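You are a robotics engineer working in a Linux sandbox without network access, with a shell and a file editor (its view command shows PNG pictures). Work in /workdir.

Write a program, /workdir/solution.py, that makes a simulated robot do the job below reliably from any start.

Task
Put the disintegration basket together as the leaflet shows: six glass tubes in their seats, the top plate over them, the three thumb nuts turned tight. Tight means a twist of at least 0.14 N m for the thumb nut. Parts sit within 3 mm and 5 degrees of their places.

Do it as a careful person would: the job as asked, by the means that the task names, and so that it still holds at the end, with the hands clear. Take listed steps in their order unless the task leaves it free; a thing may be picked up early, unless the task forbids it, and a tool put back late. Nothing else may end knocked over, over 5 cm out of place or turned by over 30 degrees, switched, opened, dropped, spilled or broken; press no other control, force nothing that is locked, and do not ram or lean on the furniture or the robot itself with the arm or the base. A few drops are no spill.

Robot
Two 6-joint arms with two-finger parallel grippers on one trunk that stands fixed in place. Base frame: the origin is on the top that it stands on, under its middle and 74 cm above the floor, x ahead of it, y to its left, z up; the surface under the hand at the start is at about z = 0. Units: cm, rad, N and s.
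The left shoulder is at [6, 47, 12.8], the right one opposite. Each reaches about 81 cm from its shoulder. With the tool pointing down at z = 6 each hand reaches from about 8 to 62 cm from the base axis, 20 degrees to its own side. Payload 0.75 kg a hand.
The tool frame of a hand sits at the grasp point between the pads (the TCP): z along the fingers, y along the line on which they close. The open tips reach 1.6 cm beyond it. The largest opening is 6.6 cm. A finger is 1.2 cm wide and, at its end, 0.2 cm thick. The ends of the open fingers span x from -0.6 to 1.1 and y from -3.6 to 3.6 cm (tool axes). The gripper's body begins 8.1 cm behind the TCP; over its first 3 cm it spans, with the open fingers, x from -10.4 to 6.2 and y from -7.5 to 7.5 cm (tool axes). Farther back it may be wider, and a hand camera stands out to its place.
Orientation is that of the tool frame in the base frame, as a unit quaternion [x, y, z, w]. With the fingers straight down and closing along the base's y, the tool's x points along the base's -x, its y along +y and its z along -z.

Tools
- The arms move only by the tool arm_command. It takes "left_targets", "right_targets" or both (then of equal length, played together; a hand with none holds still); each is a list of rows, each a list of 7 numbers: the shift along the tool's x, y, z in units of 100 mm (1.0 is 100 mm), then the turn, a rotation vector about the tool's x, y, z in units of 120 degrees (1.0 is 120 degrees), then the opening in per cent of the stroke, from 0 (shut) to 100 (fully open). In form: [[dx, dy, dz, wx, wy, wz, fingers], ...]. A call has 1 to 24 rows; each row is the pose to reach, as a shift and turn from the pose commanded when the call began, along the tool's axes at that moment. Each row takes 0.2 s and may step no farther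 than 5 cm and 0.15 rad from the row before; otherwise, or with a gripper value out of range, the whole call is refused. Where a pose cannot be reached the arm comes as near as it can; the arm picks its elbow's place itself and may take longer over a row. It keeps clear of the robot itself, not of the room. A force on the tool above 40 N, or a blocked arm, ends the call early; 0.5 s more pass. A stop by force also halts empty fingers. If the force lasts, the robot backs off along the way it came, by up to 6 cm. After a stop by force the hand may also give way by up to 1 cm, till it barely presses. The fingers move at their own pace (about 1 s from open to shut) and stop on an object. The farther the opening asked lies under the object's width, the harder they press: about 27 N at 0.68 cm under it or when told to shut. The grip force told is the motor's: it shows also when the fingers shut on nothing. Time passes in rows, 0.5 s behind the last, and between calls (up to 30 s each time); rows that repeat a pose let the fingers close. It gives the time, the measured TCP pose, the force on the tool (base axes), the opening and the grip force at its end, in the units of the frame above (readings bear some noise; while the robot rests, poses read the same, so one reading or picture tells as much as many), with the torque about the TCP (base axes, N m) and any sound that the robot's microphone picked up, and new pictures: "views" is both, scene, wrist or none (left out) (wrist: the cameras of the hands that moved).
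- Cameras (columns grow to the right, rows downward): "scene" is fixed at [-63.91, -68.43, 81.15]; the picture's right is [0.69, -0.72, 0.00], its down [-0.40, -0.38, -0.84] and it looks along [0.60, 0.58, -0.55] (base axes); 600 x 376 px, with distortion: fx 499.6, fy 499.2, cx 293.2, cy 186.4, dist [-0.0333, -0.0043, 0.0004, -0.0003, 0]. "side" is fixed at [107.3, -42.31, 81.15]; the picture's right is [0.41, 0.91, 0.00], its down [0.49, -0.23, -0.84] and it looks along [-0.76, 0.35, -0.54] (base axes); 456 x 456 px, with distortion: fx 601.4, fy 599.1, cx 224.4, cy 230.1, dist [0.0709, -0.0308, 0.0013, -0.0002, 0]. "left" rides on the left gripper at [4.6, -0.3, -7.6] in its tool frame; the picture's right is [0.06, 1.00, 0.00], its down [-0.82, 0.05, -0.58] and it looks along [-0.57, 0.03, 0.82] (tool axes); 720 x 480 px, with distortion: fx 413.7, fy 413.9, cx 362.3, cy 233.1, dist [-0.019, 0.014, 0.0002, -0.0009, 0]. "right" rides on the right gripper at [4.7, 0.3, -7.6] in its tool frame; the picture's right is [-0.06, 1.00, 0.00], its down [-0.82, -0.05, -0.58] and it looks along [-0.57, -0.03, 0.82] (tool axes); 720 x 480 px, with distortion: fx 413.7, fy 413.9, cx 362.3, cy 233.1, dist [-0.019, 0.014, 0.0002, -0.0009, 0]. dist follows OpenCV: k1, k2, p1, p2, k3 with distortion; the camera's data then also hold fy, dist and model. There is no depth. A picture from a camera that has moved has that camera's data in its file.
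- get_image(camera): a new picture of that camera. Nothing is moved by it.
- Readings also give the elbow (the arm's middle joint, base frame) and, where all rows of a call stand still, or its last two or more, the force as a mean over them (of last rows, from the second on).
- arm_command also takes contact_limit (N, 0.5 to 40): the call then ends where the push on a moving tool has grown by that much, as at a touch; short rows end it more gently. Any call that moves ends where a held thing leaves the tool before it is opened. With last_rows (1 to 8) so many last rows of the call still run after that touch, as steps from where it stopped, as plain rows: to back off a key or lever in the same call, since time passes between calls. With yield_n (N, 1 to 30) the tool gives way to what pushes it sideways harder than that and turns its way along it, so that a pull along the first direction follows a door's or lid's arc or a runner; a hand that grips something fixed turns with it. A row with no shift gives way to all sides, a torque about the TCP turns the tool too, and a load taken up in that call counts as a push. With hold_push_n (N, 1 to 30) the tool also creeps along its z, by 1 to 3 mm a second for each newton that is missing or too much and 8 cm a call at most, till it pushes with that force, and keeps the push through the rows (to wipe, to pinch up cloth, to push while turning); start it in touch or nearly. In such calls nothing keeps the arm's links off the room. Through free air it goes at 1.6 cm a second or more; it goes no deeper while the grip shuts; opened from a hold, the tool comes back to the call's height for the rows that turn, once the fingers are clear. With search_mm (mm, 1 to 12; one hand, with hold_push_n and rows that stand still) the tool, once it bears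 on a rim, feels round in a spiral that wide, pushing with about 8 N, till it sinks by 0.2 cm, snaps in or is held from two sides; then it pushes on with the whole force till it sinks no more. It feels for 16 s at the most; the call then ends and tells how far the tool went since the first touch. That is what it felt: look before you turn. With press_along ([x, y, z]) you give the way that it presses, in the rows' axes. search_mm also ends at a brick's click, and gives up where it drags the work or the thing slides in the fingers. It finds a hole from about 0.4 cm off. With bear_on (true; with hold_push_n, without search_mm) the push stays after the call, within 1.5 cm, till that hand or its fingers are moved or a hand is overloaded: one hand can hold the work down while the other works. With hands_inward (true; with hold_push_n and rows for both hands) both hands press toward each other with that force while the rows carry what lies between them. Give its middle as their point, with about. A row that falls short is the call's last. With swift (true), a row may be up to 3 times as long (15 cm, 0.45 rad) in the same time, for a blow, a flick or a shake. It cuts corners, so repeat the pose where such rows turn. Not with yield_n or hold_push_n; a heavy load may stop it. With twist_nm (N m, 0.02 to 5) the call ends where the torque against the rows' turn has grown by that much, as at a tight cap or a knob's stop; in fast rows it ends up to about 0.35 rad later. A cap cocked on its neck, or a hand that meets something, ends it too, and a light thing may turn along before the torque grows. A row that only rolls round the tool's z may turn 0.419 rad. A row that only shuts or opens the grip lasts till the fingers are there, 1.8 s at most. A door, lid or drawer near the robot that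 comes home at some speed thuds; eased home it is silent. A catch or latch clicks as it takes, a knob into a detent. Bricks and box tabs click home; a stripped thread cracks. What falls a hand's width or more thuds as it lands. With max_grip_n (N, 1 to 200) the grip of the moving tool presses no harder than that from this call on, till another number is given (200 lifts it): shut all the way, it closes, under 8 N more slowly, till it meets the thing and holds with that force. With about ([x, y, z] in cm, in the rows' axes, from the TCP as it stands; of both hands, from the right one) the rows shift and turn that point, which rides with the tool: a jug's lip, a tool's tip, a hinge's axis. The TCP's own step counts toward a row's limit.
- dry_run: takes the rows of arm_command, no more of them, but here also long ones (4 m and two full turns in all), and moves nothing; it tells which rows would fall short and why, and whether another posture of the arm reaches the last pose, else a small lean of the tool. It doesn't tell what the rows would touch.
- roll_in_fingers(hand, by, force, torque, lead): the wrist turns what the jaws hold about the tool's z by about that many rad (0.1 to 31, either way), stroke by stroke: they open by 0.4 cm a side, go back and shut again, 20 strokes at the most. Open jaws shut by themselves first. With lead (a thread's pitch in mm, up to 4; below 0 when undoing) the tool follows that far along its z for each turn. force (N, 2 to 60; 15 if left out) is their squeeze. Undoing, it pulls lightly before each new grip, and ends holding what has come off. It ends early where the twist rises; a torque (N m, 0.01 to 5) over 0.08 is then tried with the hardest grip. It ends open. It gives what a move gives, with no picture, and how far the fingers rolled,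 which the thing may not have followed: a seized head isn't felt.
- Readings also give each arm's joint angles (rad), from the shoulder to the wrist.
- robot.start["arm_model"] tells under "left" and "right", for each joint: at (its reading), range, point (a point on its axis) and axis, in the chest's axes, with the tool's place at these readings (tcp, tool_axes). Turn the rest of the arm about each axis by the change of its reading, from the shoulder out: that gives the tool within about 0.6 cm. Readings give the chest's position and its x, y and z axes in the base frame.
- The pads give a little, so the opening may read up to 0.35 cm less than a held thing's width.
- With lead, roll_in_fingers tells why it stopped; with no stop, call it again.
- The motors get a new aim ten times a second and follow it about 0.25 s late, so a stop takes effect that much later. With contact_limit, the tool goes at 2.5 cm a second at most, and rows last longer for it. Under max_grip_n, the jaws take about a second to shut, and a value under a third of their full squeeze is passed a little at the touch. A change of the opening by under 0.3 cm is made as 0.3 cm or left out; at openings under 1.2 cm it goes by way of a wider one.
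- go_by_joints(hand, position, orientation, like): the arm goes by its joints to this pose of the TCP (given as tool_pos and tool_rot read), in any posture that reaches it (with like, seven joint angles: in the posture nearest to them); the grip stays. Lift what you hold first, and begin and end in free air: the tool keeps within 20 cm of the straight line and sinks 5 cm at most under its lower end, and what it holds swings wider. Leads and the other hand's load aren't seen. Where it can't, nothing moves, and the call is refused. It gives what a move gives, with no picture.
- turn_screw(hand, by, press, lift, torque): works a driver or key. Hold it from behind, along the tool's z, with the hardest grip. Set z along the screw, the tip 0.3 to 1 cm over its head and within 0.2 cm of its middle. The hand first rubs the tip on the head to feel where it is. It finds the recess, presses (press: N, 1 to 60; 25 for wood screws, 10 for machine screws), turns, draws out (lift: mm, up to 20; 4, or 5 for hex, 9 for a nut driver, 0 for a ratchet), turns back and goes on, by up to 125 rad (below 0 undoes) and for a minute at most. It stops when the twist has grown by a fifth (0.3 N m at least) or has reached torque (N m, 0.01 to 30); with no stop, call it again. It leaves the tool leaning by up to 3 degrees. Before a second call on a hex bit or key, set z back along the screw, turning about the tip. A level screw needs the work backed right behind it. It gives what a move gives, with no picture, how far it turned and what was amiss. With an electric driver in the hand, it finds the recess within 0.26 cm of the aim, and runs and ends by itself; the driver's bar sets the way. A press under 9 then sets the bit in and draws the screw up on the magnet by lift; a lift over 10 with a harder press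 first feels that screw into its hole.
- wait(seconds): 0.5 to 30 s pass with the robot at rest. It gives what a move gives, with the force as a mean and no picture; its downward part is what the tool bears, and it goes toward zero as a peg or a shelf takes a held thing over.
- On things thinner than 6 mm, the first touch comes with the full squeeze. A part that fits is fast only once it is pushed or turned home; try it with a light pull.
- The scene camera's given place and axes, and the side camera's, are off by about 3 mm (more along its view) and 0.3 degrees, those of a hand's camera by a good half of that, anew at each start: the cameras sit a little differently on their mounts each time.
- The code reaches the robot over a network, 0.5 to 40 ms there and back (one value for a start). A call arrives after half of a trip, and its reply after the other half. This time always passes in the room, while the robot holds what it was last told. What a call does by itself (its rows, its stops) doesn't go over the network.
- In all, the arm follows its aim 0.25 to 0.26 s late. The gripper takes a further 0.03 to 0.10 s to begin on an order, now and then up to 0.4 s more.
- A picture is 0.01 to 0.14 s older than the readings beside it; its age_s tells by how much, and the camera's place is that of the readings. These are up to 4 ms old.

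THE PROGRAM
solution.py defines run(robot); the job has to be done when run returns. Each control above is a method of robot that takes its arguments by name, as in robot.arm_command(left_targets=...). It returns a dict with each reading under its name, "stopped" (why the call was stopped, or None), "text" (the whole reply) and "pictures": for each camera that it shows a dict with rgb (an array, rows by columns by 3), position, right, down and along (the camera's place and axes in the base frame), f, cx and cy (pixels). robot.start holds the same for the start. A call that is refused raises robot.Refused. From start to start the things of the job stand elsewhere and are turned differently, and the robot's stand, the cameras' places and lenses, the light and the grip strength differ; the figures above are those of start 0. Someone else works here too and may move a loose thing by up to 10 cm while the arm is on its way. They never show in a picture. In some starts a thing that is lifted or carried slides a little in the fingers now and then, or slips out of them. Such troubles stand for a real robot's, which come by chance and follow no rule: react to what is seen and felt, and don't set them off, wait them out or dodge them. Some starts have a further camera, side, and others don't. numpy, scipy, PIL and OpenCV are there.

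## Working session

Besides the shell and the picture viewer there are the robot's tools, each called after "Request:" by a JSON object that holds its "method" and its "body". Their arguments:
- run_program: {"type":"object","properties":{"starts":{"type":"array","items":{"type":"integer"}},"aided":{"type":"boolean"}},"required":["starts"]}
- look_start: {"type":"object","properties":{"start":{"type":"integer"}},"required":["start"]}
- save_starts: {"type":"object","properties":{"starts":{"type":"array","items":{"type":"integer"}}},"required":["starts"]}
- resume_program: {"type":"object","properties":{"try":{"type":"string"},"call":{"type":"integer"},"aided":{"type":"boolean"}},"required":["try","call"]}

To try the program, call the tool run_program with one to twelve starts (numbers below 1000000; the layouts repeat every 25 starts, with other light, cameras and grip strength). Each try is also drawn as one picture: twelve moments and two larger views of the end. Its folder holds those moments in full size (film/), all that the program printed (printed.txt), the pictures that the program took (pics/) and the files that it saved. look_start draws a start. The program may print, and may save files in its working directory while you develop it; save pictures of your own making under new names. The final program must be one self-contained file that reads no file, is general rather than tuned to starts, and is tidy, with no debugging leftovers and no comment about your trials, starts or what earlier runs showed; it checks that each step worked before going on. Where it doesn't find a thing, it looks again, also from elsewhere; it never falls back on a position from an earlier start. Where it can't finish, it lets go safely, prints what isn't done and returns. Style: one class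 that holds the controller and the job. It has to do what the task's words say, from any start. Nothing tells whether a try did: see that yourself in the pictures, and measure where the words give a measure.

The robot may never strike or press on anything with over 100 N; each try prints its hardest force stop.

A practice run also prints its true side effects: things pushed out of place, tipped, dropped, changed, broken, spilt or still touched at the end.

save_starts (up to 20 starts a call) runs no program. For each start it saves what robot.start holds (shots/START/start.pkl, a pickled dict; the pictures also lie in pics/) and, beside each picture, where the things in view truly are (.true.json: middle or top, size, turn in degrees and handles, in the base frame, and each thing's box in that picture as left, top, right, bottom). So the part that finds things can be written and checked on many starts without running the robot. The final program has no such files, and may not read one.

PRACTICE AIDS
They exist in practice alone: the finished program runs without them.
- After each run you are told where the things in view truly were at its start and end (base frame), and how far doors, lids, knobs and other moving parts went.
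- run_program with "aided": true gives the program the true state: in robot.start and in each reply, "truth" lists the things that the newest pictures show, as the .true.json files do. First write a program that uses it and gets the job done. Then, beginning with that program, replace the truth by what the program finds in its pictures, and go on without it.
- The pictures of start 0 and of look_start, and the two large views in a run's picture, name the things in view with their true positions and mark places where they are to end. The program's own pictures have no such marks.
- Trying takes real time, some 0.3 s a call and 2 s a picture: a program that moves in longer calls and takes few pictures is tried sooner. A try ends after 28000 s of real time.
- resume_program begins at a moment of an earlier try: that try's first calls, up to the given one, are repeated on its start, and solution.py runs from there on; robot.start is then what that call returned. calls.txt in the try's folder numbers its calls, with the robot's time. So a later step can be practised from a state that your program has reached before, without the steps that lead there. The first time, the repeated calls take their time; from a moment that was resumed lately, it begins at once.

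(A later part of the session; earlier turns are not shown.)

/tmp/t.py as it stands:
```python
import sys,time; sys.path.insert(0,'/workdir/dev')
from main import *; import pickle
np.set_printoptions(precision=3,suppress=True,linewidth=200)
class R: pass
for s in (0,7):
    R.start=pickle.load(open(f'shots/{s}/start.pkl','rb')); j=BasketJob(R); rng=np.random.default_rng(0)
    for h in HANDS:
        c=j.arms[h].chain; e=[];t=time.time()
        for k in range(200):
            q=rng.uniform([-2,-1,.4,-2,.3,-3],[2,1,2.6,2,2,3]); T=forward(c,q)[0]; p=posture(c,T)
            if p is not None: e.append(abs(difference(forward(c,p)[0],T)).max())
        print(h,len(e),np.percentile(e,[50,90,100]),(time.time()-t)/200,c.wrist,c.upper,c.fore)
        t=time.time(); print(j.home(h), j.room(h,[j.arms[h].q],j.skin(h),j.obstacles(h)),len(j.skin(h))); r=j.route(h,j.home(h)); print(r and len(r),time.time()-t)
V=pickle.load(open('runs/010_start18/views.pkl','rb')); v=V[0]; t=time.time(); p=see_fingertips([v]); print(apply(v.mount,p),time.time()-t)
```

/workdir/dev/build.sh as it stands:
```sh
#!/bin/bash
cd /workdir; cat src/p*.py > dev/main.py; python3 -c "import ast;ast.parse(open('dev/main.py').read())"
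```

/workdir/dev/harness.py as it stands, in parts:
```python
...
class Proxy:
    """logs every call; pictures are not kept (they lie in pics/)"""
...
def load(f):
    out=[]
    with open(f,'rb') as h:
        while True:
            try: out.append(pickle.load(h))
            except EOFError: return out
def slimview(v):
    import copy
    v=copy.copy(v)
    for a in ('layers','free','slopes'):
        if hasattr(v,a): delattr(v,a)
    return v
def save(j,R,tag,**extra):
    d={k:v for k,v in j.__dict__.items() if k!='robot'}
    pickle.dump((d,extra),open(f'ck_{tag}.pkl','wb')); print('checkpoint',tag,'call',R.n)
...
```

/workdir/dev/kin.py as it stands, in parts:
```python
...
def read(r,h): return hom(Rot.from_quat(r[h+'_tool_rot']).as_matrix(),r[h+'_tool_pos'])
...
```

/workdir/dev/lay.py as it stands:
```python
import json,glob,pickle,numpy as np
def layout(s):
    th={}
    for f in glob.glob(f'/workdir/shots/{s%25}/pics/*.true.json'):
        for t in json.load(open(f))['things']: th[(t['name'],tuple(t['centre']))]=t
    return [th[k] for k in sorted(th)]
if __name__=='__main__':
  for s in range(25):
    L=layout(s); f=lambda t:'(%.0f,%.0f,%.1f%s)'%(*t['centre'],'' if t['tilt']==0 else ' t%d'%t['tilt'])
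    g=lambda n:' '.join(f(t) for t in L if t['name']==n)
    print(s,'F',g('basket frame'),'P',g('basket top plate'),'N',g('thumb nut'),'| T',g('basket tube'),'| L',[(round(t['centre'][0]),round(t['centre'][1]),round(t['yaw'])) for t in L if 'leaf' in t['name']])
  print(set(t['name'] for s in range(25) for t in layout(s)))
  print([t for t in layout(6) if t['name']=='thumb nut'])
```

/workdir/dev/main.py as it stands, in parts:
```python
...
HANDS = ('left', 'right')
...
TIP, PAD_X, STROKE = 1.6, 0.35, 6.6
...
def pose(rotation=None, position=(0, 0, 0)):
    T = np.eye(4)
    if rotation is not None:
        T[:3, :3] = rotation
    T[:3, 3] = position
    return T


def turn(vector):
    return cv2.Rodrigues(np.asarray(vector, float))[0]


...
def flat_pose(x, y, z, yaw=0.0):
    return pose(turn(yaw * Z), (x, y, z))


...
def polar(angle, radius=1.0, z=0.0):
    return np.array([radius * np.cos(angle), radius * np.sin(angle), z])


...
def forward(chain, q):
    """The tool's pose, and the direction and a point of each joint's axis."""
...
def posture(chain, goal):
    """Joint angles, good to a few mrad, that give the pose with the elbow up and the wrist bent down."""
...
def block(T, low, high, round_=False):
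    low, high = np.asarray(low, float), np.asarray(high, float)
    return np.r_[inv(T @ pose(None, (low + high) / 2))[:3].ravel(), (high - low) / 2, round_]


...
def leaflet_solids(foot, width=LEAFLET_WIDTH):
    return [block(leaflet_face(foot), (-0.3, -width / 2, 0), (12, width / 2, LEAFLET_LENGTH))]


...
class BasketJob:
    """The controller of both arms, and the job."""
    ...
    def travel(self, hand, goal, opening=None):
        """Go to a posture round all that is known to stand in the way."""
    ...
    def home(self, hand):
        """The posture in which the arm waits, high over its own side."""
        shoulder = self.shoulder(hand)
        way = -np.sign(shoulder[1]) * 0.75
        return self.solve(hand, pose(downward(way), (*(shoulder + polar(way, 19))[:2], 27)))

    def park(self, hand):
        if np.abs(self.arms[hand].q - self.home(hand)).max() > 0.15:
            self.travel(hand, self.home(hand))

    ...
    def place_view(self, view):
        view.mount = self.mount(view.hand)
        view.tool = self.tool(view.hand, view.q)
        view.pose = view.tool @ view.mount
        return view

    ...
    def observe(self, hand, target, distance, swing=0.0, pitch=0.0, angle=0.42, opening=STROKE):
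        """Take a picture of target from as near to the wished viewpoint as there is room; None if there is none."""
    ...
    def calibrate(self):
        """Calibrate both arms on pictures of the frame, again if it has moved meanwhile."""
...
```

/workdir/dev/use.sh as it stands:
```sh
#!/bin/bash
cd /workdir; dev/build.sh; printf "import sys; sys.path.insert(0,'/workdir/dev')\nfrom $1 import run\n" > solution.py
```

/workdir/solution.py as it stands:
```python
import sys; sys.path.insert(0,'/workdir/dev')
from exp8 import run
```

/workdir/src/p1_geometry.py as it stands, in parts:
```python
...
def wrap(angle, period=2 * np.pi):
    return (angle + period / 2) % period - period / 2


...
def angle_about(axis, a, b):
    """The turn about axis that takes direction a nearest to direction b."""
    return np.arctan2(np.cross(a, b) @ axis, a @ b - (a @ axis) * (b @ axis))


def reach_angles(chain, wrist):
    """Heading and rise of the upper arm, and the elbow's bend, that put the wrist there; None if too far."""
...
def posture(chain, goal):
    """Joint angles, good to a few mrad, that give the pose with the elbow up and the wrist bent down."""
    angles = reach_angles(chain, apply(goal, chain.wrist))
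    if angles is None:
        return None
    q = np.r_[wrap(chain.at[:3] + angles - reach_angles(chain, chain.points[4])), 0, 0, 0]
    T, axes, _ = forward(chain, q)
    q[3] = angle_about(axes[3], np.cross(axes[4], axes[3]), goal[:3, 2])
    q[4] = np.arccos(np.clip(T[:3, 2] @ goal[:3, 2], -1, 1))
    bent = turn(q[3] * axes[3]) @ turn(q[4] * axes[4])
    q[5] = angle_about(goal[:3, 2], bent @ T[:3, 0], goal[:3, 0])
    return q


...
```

```bash
cd /workdir && python3 - <<'E'
s=open('src/p1_geometry.py').read()
s=s.replace("q = np.r_[wrap(chain.at[:3] + angles - reach_angles(chain, chain.points[4])), 0, 0, 0]","change = (angles - reach_angles(chain, chain.points[4])) * (chain.axes[0, 2], 1, 1)\n    q = np.r_[wrap(chain.at[:3] + change), 0, 0, 0]")
open('src/p1_geometry.py','w').write(s)
E
dev/build.sh; python3 /tmp/t.py
```

```text
left 200 [29.444 37.74  39.618] 0.00039198994636535645 [ -0.008   0.    -19.971] 30.590045766556152 29.9983132859166
None 13.35903586450501 440Traceback (most recent call last):
  File "/tmp/t.py", line 13, in <module>
    t=time.time(); print(j.home(h), j.room(h,[j.arms[h].q],j.skin(h),j.obstacles(h)),len(j.skin(h))); r=j.route(h,j.home(h)); print(r and len(r),time.time()-t)
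                                                                                                        ~~~~~~~^^^^^^^^^^^^^
  File "/workdir/dev/main.py", line 861, in route
    ends = [min(0.5, self.room(hand, [q], skin, solids) - 0.1) for q in (start, goal)]
                     ~~~~~~~~~^^^^^^^^^^^^^^^^^^^^^^^^^
  File "/workdir/dev/main.py", line 852, in room
    T, _, joints = forward(arm.chain, q + arm.offsets)
                                      ~~^~~~~~~~~~~~~
TypeError: unsupported operand type(s) for +: 'NoneType' and 'float'
```

```bash
cd /workdir && cat > /tmp/t2.py <<'E'
import sys,time; sys.path.insert(0,'/workdir/dev')
from main import *; import pickle
np.set_printoptions(precision=3,suppress=True,linewidth=200)
class R: pass
R.start=pickle.load(open(f'shots/0/start.pkl','rb')); j=BasketJob(R)
for h in HANDS:
    c=j.arms[h].chain; print(c.at,posture(c,c.tool)); T,a,p=forward(c,np.zeros(6)); print(T,a,p,sep='\n')
E
python3 /tmp/t2.py
```

```text
[ 0.653 -0.065  1.322 -0.     1.897  0.65 ] [ 0.653 -0.065  1.322  3.141  1.897 -0.651]
[[ 1.     0.001 -0.001 11.957]
 [-0.001  1.    -0.    46.987]
 [ 0.001  0.     1.    92.794]
 [ 0.     0.     0.     1.   ]]
[[ 0.  0. -1.]
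 [-0.  1.  0.]
 [-0.  1.  0.]
 [-0. -0. -1.]
 [-0.  1.  0.]
 [-0.  0. -1.]]
[[ 6.    46.99   8.02 ]
 [ 6.    46.99  12.82 ]
 [11.955 46.989 42.825]
 [11.963 46.992 62.825]
 [11.961 46.99  72.823]
 [11.964 46.989 83.294]]
[0.988 0.846 0.264 0.001 2.046 0.983] [0.988 0.846 0.264 0.001 2.046 0.982]
[[  1.     -0.001  -0.001  11.951]
 [  0.001   1.      0.    -47.012]
 [  0.001  -0.      1.     92.795]
 [  0.      0.      0.      1.   ]]
[[ 0.  0.  1.]
 [-0.  1.  0.]
 [-0.  1.  0.]
 [ 0.  0.  1.]
 [ 0.  1. -0.]
 [ 0.  0.  1.]]
[[  6.    -47.01    8.02 ]
 [  6.    -47.01   12.82 ]
 [ 11.96  -47.011  42.82 ]
 [ 11.95  -47.009  62.817]
 [ 11.955 -47.006  72.823]
 [ 11.958 -47.015  83.304]]
```

```bash
cd /workdir && python3 - <<'E'
s=open('src/p1_geometry.py').read()
s=s.replace("np.cross(axes[4], axes[3]), goal[:3, 2])","np.cross(axes[4], T[:3, 2]), goal[:3, 2])")
s=s.replace("q[5] = angle_about(goal[:3, 2], bent @ T[:3, 0], goal[:3, 0])","q[5] = angle_about(bent @ axes[5], bent @ T[:3, 0], goal[:3, 0])")
open('src/p1_geometry.py','w').write(s)
E
dev/build.sh; python3 /tmp/t.py
```

```text
left 200 [0.016 0.025 0.032] 0.0003979778289794922 [ -0.008   0.    -19.971] 30.590045766556152 29.9983132859166
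[ 0.75  -0.546  1.935 -0.     1.753 -0.001] 13.35903586450501 440
6 0.006521940231323242
right 200 [0.012 0.023 0.029] 0.0003782939910888672 [ -0.002   0.004 -19.972] 30.586613084812118 30.00232990952536
[ 0.75  -0.547  1.936  0.     1.753 -0.001] 2.4926214676961673 440
15 0.01117396354675293
left 200 [0.014 0.021 0.027] 0.00037941813468933105 [ -0.004   0.007 -19.971] 30.59034651650746 29.99723320574749
[ 0.75  -0.546  1.935 -0.     1.754 -0.001] 14.81649132841922 440
6 0.006112098693847656
right 200 [0.022 0.033 0.042] 0.0003909170627593994 [ -0.01    0.002 -19.973] 30.589915004785475 30.00206992858993
[ 0.75  -0.546  1.935 -0.     1.754 -0.001] 6.287501980946145 440
12 0.008824348449707031
[ 0.376 -0.1    1.642] 0.0861825942993164
```

```bash
cd /workdir && df -h . | tail -1 && cat >> dev/harness.py <<'E'
def pack(v):
    import cv2
    v=slimview(v); v.png=cv2.imencode('.png',v.rgb)[1]; del v.rgb; return v
def unpack(v):
    import cv2
    if not hasattr(v,'rgb'): v.rgb=cv2.imdecode(v.png,1)
    return v
def true_pose(t):
    """pose of a part from its truth record (axis direction unknown for tilted ones)"""
    import main
    c=np.array(t['centre']); h={'basket tube':3.9,'thumb nut':.6,'basket top plate':2.35,'basket frame':4.6}[t['name']]
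    R=main.turn(np.radians(t['yaw'])*main.Z)
    return main.pose(R,c-h*main.Z)
def true_foot(L):
    import main
    t=[t for t in L if 'leaf' in t['name']][0]; y=np.radians(t['yaw']+90); c=np.array(t['centre'])*(1,1,0)
    return main.flat_pose(*(c-9.65*main.polar(y)),y)
E
cat > dev/exp10.py <<'E'
from main import *
from harness import *
import lay,re,os,time
np.set_printoptions(precision=2,suppress=True,linewidth=200)
def run(robot):
    R=Proxy(robot); j=BasketJob(R); s=int(re.findall(r'start(\d+)',os.getcwd())[0]); L=lay.layout(s); V=[]
    look=j.look
    def logged(h):
        v=look(h); v.tag=j.tag; V.append(v); return v
    j.look=logged; j.tag='cal'
    for h in HANDS: j.travel(h,j.home(h),STROKE)
    j.calibrate(); del j.look; save(j,R,'cal'); j.look=logged
    F=[t for t in L if t['name']=='basket frame'][0]
    print('err',j.frame.pose[:2,3]-F['centre'][:2],len(V),[a.tip_seen is not None for a in j.arms.values()],R.n)
    for h,sg in (('left',1),('right',-1)):
        j.tag='survey'
        for x,y in ((26,13),(26,33),(13,32),(0,24),(12,14)):
            if j.observe(h,(x,y*sg,2),32,0,0.15) is None: print('no view',h,x,y)
        for t in L:
            c=np.array(t['centre'])
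            if c[1]*sg<0: continue
            j.unexplored=[block(pose(),(-12,-44,0),(38,44,9 if sg>0 else 5.8))]; j.leaflet=leaflet_solids(true_foot(L))
            j.tag=('close',t)
            if t['name']=='basket tube' and t['tilt']>0: j.observe(h,c,20,0,0.1)
            if t['name']=='thumb nut':
                j.observe(h,c,16,0,0,0.35)
                if t['tilt']>0: j.observe(h,c,16,1.3,0,0.35); j.observe(h,c,16,-0.6,-0.4,0.35)
        j.park(h)
    pickle.dump([pack(j.place_view(v)) for v in V],open('views.pkl','wb'))
E
dev/use.sh exp10
```

```text
/dev/vda        252G  2.7G   79G   4% /
```

Request:
{"method": "run_program", "body": {"starts": [0,6,15,17], "aided": true}}

```text
start 0: the program ran to its end; ended at 92 s after 72 calls; force stops 0; side effects: none; picture: runs/017_start0/film.png
truly, at the start (base frame, cm): basket frame middle [18.9, 6.1, 4.6], turned 51.0 degrees; basket tube middle [10.4, 35.1, 3.9], turned -117.0 degrees; basket tube middle [17.6, 31.0, 4.7], turned 21.0 degrees; basket tube middle [19.8, 24.6, 4.7], turned -4.0 degrees; basket tube middle [23.9, 25.4, 4.7], turned -173.0 degrees; basket tube middle [16.6, 14.1, 1.8], turned 180.0 degrees; basket tube middle [14.8, 23.9, 4.7], turned 28.0 degrees; basket top plate middle [24.5, -13.9, 3.2], turned 163.0 degrees; thumb nut middle [8.4, -31.9, 0.6], turned 158.0 degrees; thumb nut middle [22.5, -31.0, 1.0], turned 174.0 degrees; thumb nut middle [15.5, -21.3, 1.4], turned -13.0 degrees; basket leaflet middle [49.1, -0.2, 13.3], turned -101.0 degrees; top plate holder middle [20.0, -20.5, 0.4], turned -90.0 degrees; basket tube holder middle [20.0, 28.5, 1.0], turned -90.0 degrees
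truly, at the end (base frame, cm): basket frame middle [18.9, 6.1, 4.6], turned 51.0 degrees; basket tube middle [10.4, 35.1, 3.9], turned -117.0 degrees; basket tube middle [17.6, 31.0, 4.7], turned 21.0 degrees; basket tube middle [19.8, 24.6, 4.7], turned -4.0 degrees; basket tube middle [23.9, 25.4, 4.7], turned -173.0 degrees; basket tube middle [16.6, 14.1, 1.8], turned 180.0 degrees; basket tube middle [14.8, 23.9, 4.7], turned 28.0 degrees; basket top plate middle [24.5, -13.9, 3.2], turned 163.0 degrees; thumb nut middle [8.4, -31.9, 0.6], turned 158.0 degrees; thumb nut middle [22.5, -31.0, 1.0], turned 174.0 degrees; thumb nut middle [15.5, -21.3, 1.4], turned -13.0 degrees; basket tube holder middle [20.0, 28.5, 1.0], turned -90.0 degrees; top plate holder middle [20.0, -20.5, 0.4], turned -90.0 degrees
checkpoint cal call 38
err [-0.2 -0.2] 16 [True, True] 38

start 6: the program ran to its end; ended at 93 s after 74 calls; force stops 0; side effects: none; picture: runs/017_start6/film.png
truly, at the start (base frame, cm): basket frame middle [15.1, 5.2, 4.6], turned -17.0 degrees; basket tube middle [4.3, 26.8, 3.9], turned -127.0 degrees; basket tube middle [3.4, 17.7, 1.2], turned 90.0 degrees; basket tube middle [13.1, 18.0, 4.7], turned -93.0 degrees; basket tube middle [18.1, 36.4, 1.2], turned -4.0 degrees; basket tube middle [17.2, 22.4, 4.7], turned -117.0 degrees; basket tube middle [18.7, 17.7, 4.7], turned -93.0 degrees; basket top plate middle [13.8, -18.8, 3.2], turned -60.0 degrees; thumb nut middle [5.3, -30.6, 0.6], turned -127.0 degrees; thumb nut middle [14.9, -36.4, 0.6], turned 82.0 degrees; thumb nut middle [19.4, -32.6, 1.4], turned -87.0 degrees; basket leaflet middle [43.8, 1.8, 13.3], turned -108.0 degrees; top plate holder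 middle [15.0, -25.5, 0.4], turned -90.0 degrees; basket tube holder middle [15.4, 23.7, 1.0], turned -93.0 degrees
truly, at the end (base frame, cm): basket frame middle [15.1, 5.2, 4.6], turned -17.0 degrees; basket tube middle [4.3, 26.8, 3.9], turned -127.0 degrees; basket tube middle [3.4, 17.7, 1.2], turned 90.0 degrees; basket tube middle [13.1, 18.0, 4.7], turned -93.0 degrees; basket tube middle [18.1, 36.4, 1.2], turned -4.0 degrees; basket tube middle [17.2, 22.4, 4.7], turned -117.0 degrees; basket tube middle [18.7, 17.7, 4.7], turned -93.0 degrees; basket top plate middle [13.8, -18.8, 3.2], turned -60.0 degrees; thumb nut middle [5.3, -30.6, 0.6], turned -127.0 degrees; thumb nut middle [14.9, -36.4, 0.6], turned 82.0 degrees; thumb nut middle [19.4, -32.6, 1.4], turned -87.0 degrees; top plate holder middle [15.0, -25.5, 0.4], turned -90.0 degrees; basket tube holder middle [15.4, 23.7, 1.0], turned -93.0 degrees; basket leaflet middle [43.8, 1.8, 13.3], turned -108.0 degrees
checkpoint cal call 38
err [-0.13 -0.25] 16 [True, True] 38

start 15: the program ran to its end; ended at 89 s after 72 calls; force stops 0; side effects: none; picture: runs/017_start15/film.png
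truly, at the start (base frame, cm): basket frame middle [16.9, 3.6, 4.6], turned 100.0 degrees; basket tube middle [19.2, 32.1, 2.1], turned 122.0 degrees; basket tube middle [15.9, 18.0, 3.9], turned -106.0 degrees; basket tube middle [15.1, 24.2, 4.7], turned -62.0 degrees; basket tube middle [25.7, 29.9, 2.0], turned 70.0 degrees; basket tube middle [23.6, 25.7, 4.7], turned 107.0 degrees; basket tube middle [23.0, 14.5, 1.2], turned 177.0 degrees; basket top plate middle [18.0, -12.2, 3.2], turned -6.0 degrees; thumb nut middle [17.8, -34.4, 0.6], turned 81.0 degrees; thumb nut middle [25.8, -18.5, 1.4], turned -122.0 degrees; thumb nut middle [26.3, -30.8, 0.6], turned -139.0 degrees; basket leaflet middle [47.7, -1.1, 13.3], turned -99.0 degrees; top plate holder middle [21.6, -17.8, 0.4], turned -104.0 degrees; basket tube holder middle [20.0, 28.5, 1.0], turned -90.0 degrees
truly, at the end (base frame, cm): basket frame middle [16.9, 3.6, 4.6], turned 100.0 degrees; basket tube middle [19.2, 32.1, 2.1], turned 122.0 degrees; basket tube middle [15.9, 18.0, 3.9], turned -106.0 degrees; basket tube middle [15.1, 24.2, 4.7], turned -62.0 degrees; basket tube middle [25.7, 29.9, 2.0], turned 70.0 degrees; basket tube middle [23.6, 25.7, 4.7], turned 107.0 degrees; basket tube middle [23.0, 14.5, 1.2], turned 177.0 degrees; basket top plate middle [18.0, -12.2, 3.2], turned -6.0 degrees; thumb nut middle [17.8, -34.4, 0.6], turned 81.0 degrees; thumb nut middle [25.8, -18.5, 1.4], turned -122.0 degrees; thumb nut middle [26.3, -30.8, 0.6], turned -139.0 degrees; basket tube holder middle [20.0, 28.5, 1.0], turned -90.0 degrees; top plate holder middle [21.6, -17.8, 0.4], turned -104.0 degrees
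checkpoint cal call 38
err [0.26 0.04] 16 [True, True] 38

start 17: the program ran to its end; ended at 86 s after 70 calls; force stops 0; side effects: none; picture: runs/017_start17/film.png
truly, at the start (base frame, cm): basket frame middle [14.9, 1.4, 4.6], turned -151.0 degrees; basket tube middle [18.0, 29.3, 4.7], turned -90.0 degrees; basket tube middle [29.4, 18.2, 2.7], turned -39.0 degrees; basket tube middle [24.6, 12.6, 3.9], turned 120.0 degrees; basket tube middle [24.8, 25.5, 4.7], turned -10.0 degrees; basket tube middle [8.3, 20.6, 1.2], turned 88.0 degrees; basket tube middle [19.2, 34.1, 3.9], turned -119.0 degrees; basket top plate middle [21.5, -24.8, 3.2], turned -97.0 degrees; thumb nut middle [7.5, -31.0, 0.6], turned 78.0 degrees; thumb nut middle [20.2, -36.2, 1.4], turned -97.0 degrees; thumb nut middle [25.6, -33.9, 1.4], turned -82.0 degrees; basket leaflet middle [40.9, 9.3, 13.3], turned -94.0 degrees; basket tube holder middle [20.0, 23.5, 1.0], turned -90.0 degrees; top plate holder middle [20.7, -28.8, 0.4], turned -97.0 degrees
truly, at the end (base frame, cm): basket frame middle [14.9, 1.4, 4.6], turned -151.0 degrees; basket tube middle [18.0, 29.3, 4.7], turned -90.0 degrees; basket tube middle [29.4, 18.2, 2.7], turned -39.0 degrees; basket tube middle [24.6, 12.6, 3.9], turned 120.0 degrees; basket tube middle [24.8, 25.5, 4.7], turned -10.0 degrees; basket tube middle [8.3, 20.6, 1.2], turned 88.0 degrees; basket tube middle [19.2, 34.1, 3.9], turned -119.0 degrees; basket top plate middle [21.5, -24.8, 3.2], turned -97.0 degrees; thumb nut middle [7.5, -31.0, 0.6], turned 78.0 degrees; thumb nut middle [20.2, -36.2, 1.4], turned -97.0 degrees; thumb nut middle [25.6, -33.9, 1.4], turned -82.0 degrees; top plate holder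 middle [20.7, -28.8, 0.4], turned -97.0 degrees; basket tube holder middle [20.0, 23.5, 1.0], turned -90.0 degrees; basket leaflet middle [40.9, 9.3, 13.3], turned -94.0 degrees
checkpoint cal call 38
err [ 1.16 -0.02] 16 [True, True] 38
```

```bash
cd /workdir; ls; ls dev src runs; wc -l src/*
```

```text
dev
pics
runs
shots
solution.py
src
start0
v
dev:
__pycache__
build.sh
exp1.py
exp10.py
exp2.py
exp3.py
exp4.py
exp5.py
exp6.py
exp7.py
exp8.py
harness.py
kin.py
lay.py
main.py
mont.py
oldmain.py
tab.py
tk.py
use.sh

runs:
002_start1
004_start0
005_start13
005_start18
005_start2
005_start3
006_start3
007_start3
008_start18
009_start18
010_start18
011_start18
012_start18
013_start18
014_start18
015_start18
016_start18
017_start0
017_start15
017_start17
017_start6

src:
p1_geometry.py
p2_space.py
p3_vision.py
p4_parts.py
p5_control.py
p6_seeing.py
  198 src/p1_geometry.py
  106 src/p2_space.py
  323 src/p3_vision.py
   13 src/p4_parts.py
  276 src/p5_control.py
  111 src/p6_seeing.py
 1027 total
```

```bash
cd /workdir; cat src/p1_geometry.py src/p2_space.py
```

```text
"""Assemble a disintegration basket: six glass tubes, the top plate, three thumb nuts.

The arms' readings are off by several degrees, so the program first calibrates each arm on
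pictures of the basket frame. Every part is then located with a hand camera by fitting its known
shape to the picture's edges, measured again in the fingers, and checked once it is in place.
Lengths are in cm, angles in rad; poses are 4 x 4 matrices in the base frame.
"""
import itertools
from types import SimpleNamespace as Record

import cv2
import numpy as np
from numpy.linalg import inv, norm
from scipy.optimize import least_squares
from scipy.spatial.transform import Rotation

HANDS = ('left', 'right')
X, Y, Z = np.eye(3)

# The parts. Frame and top plate share their pattern; z counts from a part's underside.
DISC_R, SEAT_RING, POST_RING = 4.6, 2.88, 3.95
SEAT_ANGLES = np.radians(np.arange(0, 360, 60))
POST_ANGLES = np.radians([90, 210, 330])
FRAME_TOP, SEAT_EDGE, SEAT_FLOOR, SEAT_R = 1.0, 0.88, 0.4, 1.26
POST_R, STUD_R, SHOULDER, POST_TOP = 0.395, 0.24, 7.55, 9.15
PLATE_TOP, HOLE_R, EYE_R, STEM_R, STEM_TOP = 0.6, 1.285, 0.28, 0.595, 4.66
TUBE_R, BORE_R, TUBE_L, TUBE_TOP = 1.24, 1.05, 7.75, 8.15
NUT_R, NUT_H, COLLAR_R, COLLAR_H, THREAD_R = 0.98, 1.2, 0.6, 0.35, 0.25

# The arms' servos, per joint: half the friction dead band, and the sag per N m of gravity load.
DEAD_BAND = np.array([3.0, 13.0, 4.5, 2.0, 2.5, 2.5]) * 1e-3
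SAG = np.array([0.0, 2.7, 2.5, 15.0, 5.0, 0.0]) * 1e-3
JOINTS = [0, 1, 3, 4, 5, 6]
TIP, PAD_X, STROKE = 1.6, 0.35, 6.6


# ---------------------------------------------------------------------------------- geometry

def pose(rotation=None, position=(0, 0, 0)):
    T = np.eye(4)
    if rotation is not None:
        T[:3, :3] = rotation
    T[:3, 3] = position
    return T


def turn(vector):
    return cv2.Rodrigues(np.asarray(vector, float))[0]


def turn_vector(rotation):
    return Rotation.from_matrix(rotation).as_rotvec()


def nudge(step):
    """The pose of a small motion given as rotation vector and shift."""
    return pose(turn(step[:3]), step[3:])


def flat_pose(x, y, z, yaw=0.0):
    return pose(turn(yaw * Z), (x, y, z))


def shifted(T, shift):
    return pose(T[:3, :3], T[:3, 3] + shift)


def apply(T, points):
    return np.asarray(points) @ T[:3, :3].T + T[:3, 3]


def difference(A, B):
    """Rotation vector and shift, in base axes, that take pose B to pose A."""
    return np.r_[turn_vector(A[:3, :3] @ B[:3, :3].T), A[:3, 3] - B[:3, 3]]


def blend(A, B, share):
    step = share * difference(B, A)
    return pose(turn(step[:3]) @ A[:3, :3], A[:3, 3] + step[3:])


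def unit(v):
    return v / (norm(v, axis=-1, keepdims=True) + 1e-12)


def polar(angle, radius=1.0, z=0.0):
    return np.array([radius * np.cos(angle), radius * np.sin(angle), z])


def heading(v):
    return np.arctan2(v[1], v[0])


def wrap(angle, period=2 * np.pi):
    return (angle + period / 2) % period - period / 2


def nearest_rotation(matrix):
    u, _, v = np.linalg.svd(matrix)
    return u @ v


def align(a, b):
    """The least rotation that takes direction a to direction b."""
    axis = np.cross(a, b)
    if norm(axis) < 1e-9:
        return np.eye(3) if a @ b > 0 else turn(np.pi * unit(np.cross(a, (0.6, 0.8, 0.0))))
    return turn(unit(axis) * np.arctan2(norm(axis), a @ b))


def axis_pose(position, axis):
    return pose(align(Z, unit(np.asarray(axis, float))), position)


def downward(yaw, pitch=0.0):
    """Tool axes with the fingers down and the camera facing yaw; pitch swings the fingers back."""
    return turn(yaw * Z) @ np.diag([-1.0, 1.0, -1.0]) @ turn(pitch * Y)


# -------------------------------------------------------------------------------- kinematics

def make_chain(model, chest):
    axes = unit(np.array(model['axis'], float)[JOINTS])
    tool = pose(nearest_rotation(np.array(model['tool_axes']).T), np.add(model['tcp'], chest))
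    points = np.array(model['point'])[JOINTS] + chest
    return Record(axes=axes, points=points, tool=tool, at=np.array(model['at'])[JOINTS],
                  limits=np.array(model['range'])[JOINTS], wrist=apply(inv(tool), points[4]),
                  upper=norm(points[2] - points[1]), fore=norm(points[4] - points[2]))


def forward(chain, q):
    """The tool's pose, and the direction and a point of each joint's axis."""
    R, t = np.eye(3), np.zeros(3)
    axes, points = np.empty((6, 3)), np.empty((6, 3))
    for j, angle in enumerate(q - chain.at):
        axes[j], points[j] = R @ chain.axes[j], R @ chain.points[j] + t
        R = R @ turn(chain.axes[j] * angle)
        t = points[j] - R @ chain.points[j]
    return pose(R, t) @ chain.tool, axes, points


def jacobian(T, axes, points):
    return np.vstack([axes.T, np.cross(axes, T[:3, 3] - points).T])


def inverse(chain, goal, seed):
    """Joint angles near seed that give the pose, or None."""
    q = np.array(seed, float)
    for _ in range(30):
        T, axes, points = forward(chain, q)
        J = jacobian(T, axes, points)
        step = np.linalg.solve(J.T @ J + 1e-6 * np.eye(6), J.T @ difference(goal, T))
        size = np.abs(step).max()
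        q += step * min(1.0, 0.5 / max(size, 1e-9))
        if size < 1e-5:
            return q if norm(difference(goal, T)) < 0.01 else None
    return None


def angle_about(axis, a, b):
    """The turn about axis that takes direction a nearest to direction b."""
    return np.arctan2(np.cross(a, b) @ axis, a @ b - (a @ axis) * (b @ axis))


def reach_angles(chain, wrist):
    """Heading and rise of the upper arm, and the elbow's bend, that put the wrist there; None if too far."""
    way = wrist - chain.points[1]
    a, b, d = chain.upper, chain.fore, norm(way)
    if not 8 < d < a + b:
        return None
    rise = np.arcsin(way[2] / d) + np.arccos((a * a + d * d - b * b) / (2 * a * d))
    return np.array([heading(way), -rise, np.arccos((d * d - a * a - b * b) / (2 * a * b))])


def posture(chain, goal):
    """Joint angles, good to a few mrad, that give the pose with the elbow up and the wrist bent down."""
    angles = reach_angles(chain, apply(goal, chain.wrist))
    if angles is None:
        return None
    change = (angles - reach_angles(chain, chain.points[4])) * (chain.axes[0, 2], 1, 1)
    q = np.r_[wrap(chain.at[:3] + change), 0, 0, 0]
    T, axes, _ = forward(chain, q)
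    q[3] = angle_about(axes[3], np.cross(axes[4], T[:3, 2]), goal[:3, 2])
    q[4] = np.arccos(np.clip(T[:3, 2] @ goal[:3, 2], -1, 1))
    bent = turn(q[3] * axes[3]) @ turn(q[4] * axes[4])
    q[5] = angle_about(bent @ axes[5], bent @ T[:3, 0], goal[:3, 0])
    return q


def gravity_load(chain, q):
    """A rough figure for the torque that the arm's own weight puts on each joint."""
    T, axes, p = forward(chain, q)
    masses = ((0.3 * p[1] + 0.7 * p[2], 0.8, 1), ((p[2] + p[4]) / 2, 0.7, 2), ((p[4] + T[:3, 3]) / 2, 0.9, 4))
    load = np.zeros(6)
    for centre, mass, last in masses:
        load[:last + 1] += mass * (np.cross(centre - p, -0.0981 * Z) * axes).sum(1)[:last + 1]
    return load


# ------------------------------------------------------------------------------------- space
# A solid is a row: the inverse of its pose (12 numbers), its half sizes, and 1 if it is round about z.

def block(T, low, high, round_=False):
    low, high = np.asarray(low, float), np.asarray(high, float)
    return np.r_[inv(T @ pose(None, (low + high) / 2))[:3].ravel(), (high - low) / 2, round_]


def cylinder(T, radius, low, high):
    return block(T, (-radius, -radius, low), (radius, radius, high), True)


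def rod(a, b, radius):
    return cylinder(axis_pose(a, np.subtract(b, a)), radius, -radius / 2, norm(np.subtract(b, a)) + radius / 2)


def distances(points, solids):
    """The signed distance from each point to the nearest solid."""
    nearest = np.full(len(points), 99.0)
    low, high = points.min(0), points.max(0)
    for solid in solids:
        M, half = solid[:12].reshape(3, 4), solid[12:15]
        centre = -M[:, 3] @ M[:, :3]
        if (np.maximum(low - centre, centre - high) - np.abs(M[:, :3].T) @ half).max() > 6:
            continue
        p = np.abs(points @ M[:, :3].T + M[:, 3])
        gaps = np.c_[np.hypot(p[:, 0], p[:, 1]) - half[0], p[:, 2] - half[2]] if solid[15] else p - half
        outside = np.maximum(gaps, 0)
        nearest = np.minimum(nearest, np.sqrt((outside * outside).sum(1)) + np.minimum(gaps.max(1), 0))
    return nearest


def box_surface(low, high, spacing):
    grid = np.array(list(itertools.product(*(np.linspace(a, b, int((b - a) / spacing) + 2) for a, b in zip(low, high)))))
    return grid[(np.isclose(grid, low) | np.isclose(grid, high)).any(1)]


def cylinder_surface(radius, low, high, spacing=1.2):
    return np.array([polar(a, radius, z) for z in np.linspace(low, high, int((high - low) / spacing) + 2)
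                     for a in np.linspace(0, 2 * np.pi, max(6, int(6.3 * radius / spacing)), endpoint=False)])


# The hand in tool axes. A finger is a row of sections (z, least and most x, inner and outer y).
FINGER_SECTIONS = np.array([(TIP, -0.15, 0.85, 0.0, 0.25), (-2.0, -1.5, 1.65, 0.3, 1.7), (-4.0, -2.8, 2.6, 0.45, 2.7),
                            (-5.5, -2.9, 2.8, 0.6, 2.8), (-7.5, -2.1, 2.1, 0.6, 2.8)])
HAND_BLOCKS = (((-3.2, -7.5, -11), (2.6, 7.5, -7.4)), ((2.6, -1.2, -10), (6.2, 1.2, -7.2)),
               ((-12, -2.6, -14), (-3.2, 2.6, -8.6)), ((-4, -4, -23), (4, 4, -11)))


def finger_points(heights):
    """Points round one finger, its pad at y = 0, at these heights along the tool."""
    sections = np.array([np.interp(-heights, -FINGER_SECTIONS[:, 0], column) for column in FINGER_SECTIONS.T]).T
    return np.array([(x, y, z) for z, x0, x1, y0, y1 in sections for x in (x0, (x0 + x1) / 2, x1) for y in (y0, y1)])


FINGER_HULL = finger_points(FINGER_SECTIONS[:, 0])
FINGER_SKIN = finger_points(np.array([TIP, 1.1, 0.6, 0.0, -0.7, -1.4, -2.1, -3.0, -4.0, -5.5, -7.0]))
BODY_SKIN = np.vstack([box_surface(low, high, 2.4) for low, high in HAND_BLOCKS])


def hand_points(opening):
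    """Points on the hand in tool axes; the fourth column is the room that each of them needs."""
    fingers = np.vstack([(FINGER_SKIN + (0, opening / 2, 0)) * (1, side, 1) for side in (-1, 1)])
    return np.vstack([np.c_[fingers, 0.12 + 0.08 * (TIP - fingers[:, 2])], np.c_[BODY_SKIN, np.full(len(BODY_SKIN), 1.0)]])


def arm_solids(chain, q, opening):
    T, _, points = forward(chain, q)
    fingers = [block(T, (x0, -y1 - opening / 2, z), (x1, y1 + opening / 2, above[0]))
               for above, (z, x0, x1, _, y1) in zip(FINGER_SECTIONS, FINGER_SECTIONS[1:])]
    return (fingers + [block(T, low, high) for low, high in HAND_BLOCKS]
            + [rod(points[1], points[2], 6.0), rod(points[2], points[4], 4.0)])


TABLE = block(pose(), (-200, -200, -20), (200, 200, 0))
MAST = [cylinder(pose(), 5.5, 0, 12.5), rod((0, 0, 11), (-16, 0, 55), 3.0)]
LEAFLET_WIDTH, LEAFLET_LENGTH, LEAFLET_LEAN = 42.0, 30.5, np.radians(30)


def leaflet_face(foot):
    """The pose of the leaflet's face (z up along it) from that of the middle of its lower edge."""
    return foot @ pose(turn(LEAFLET_LEAN * Y))


def leaflet_solids(foot, width=LEAFLET_WIDTH):
    return [block(leaflet_face(foot), (-0.3, -width / 2, 0), (12, width / 2, LEAFLET_LENGTH))]


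def part_solids(part):
    T = part.pose
    if part.kind == 'tube':
        return [cylinder(T, TUBE_R, 0, TUBE_L)]
    if part.kind == 'nut':
        return [cylinder(T, NUT_R, 0, NUT_H)]
    if part.kind == 'plate':
        return [cylinder(T, DISC_R, 0, PLATE_TOP), cylinder(T, STEM_R, 0, STEM_TOP)]
    posts = [T @ pose(None, polar(a, POST_RING)) for a in POST_ANGLES]
    return ([cylinder(T, DISC_R, 0, FRAME_TOP)] + [cylinder(P, POST_R, 0, SHOULDER) for P in posts]
            + [cylinder(P, STUD_R, 0, POST_TOP) for P in posts])


PART_SKIN = {'tube': cylinder_surface(TUBE_R, 0, TUBE_L), 'nut': cylinder_surface(NUT_R, 0, NUT_H),
             'plate': np.vstack([cylinder_surface(r, 0, 0.1) for r in (DISC_R, 3.0, 1.5)]),
             'frame': cylinder_surface(DISC_R, 0.3, FRAME_TOP)}
```

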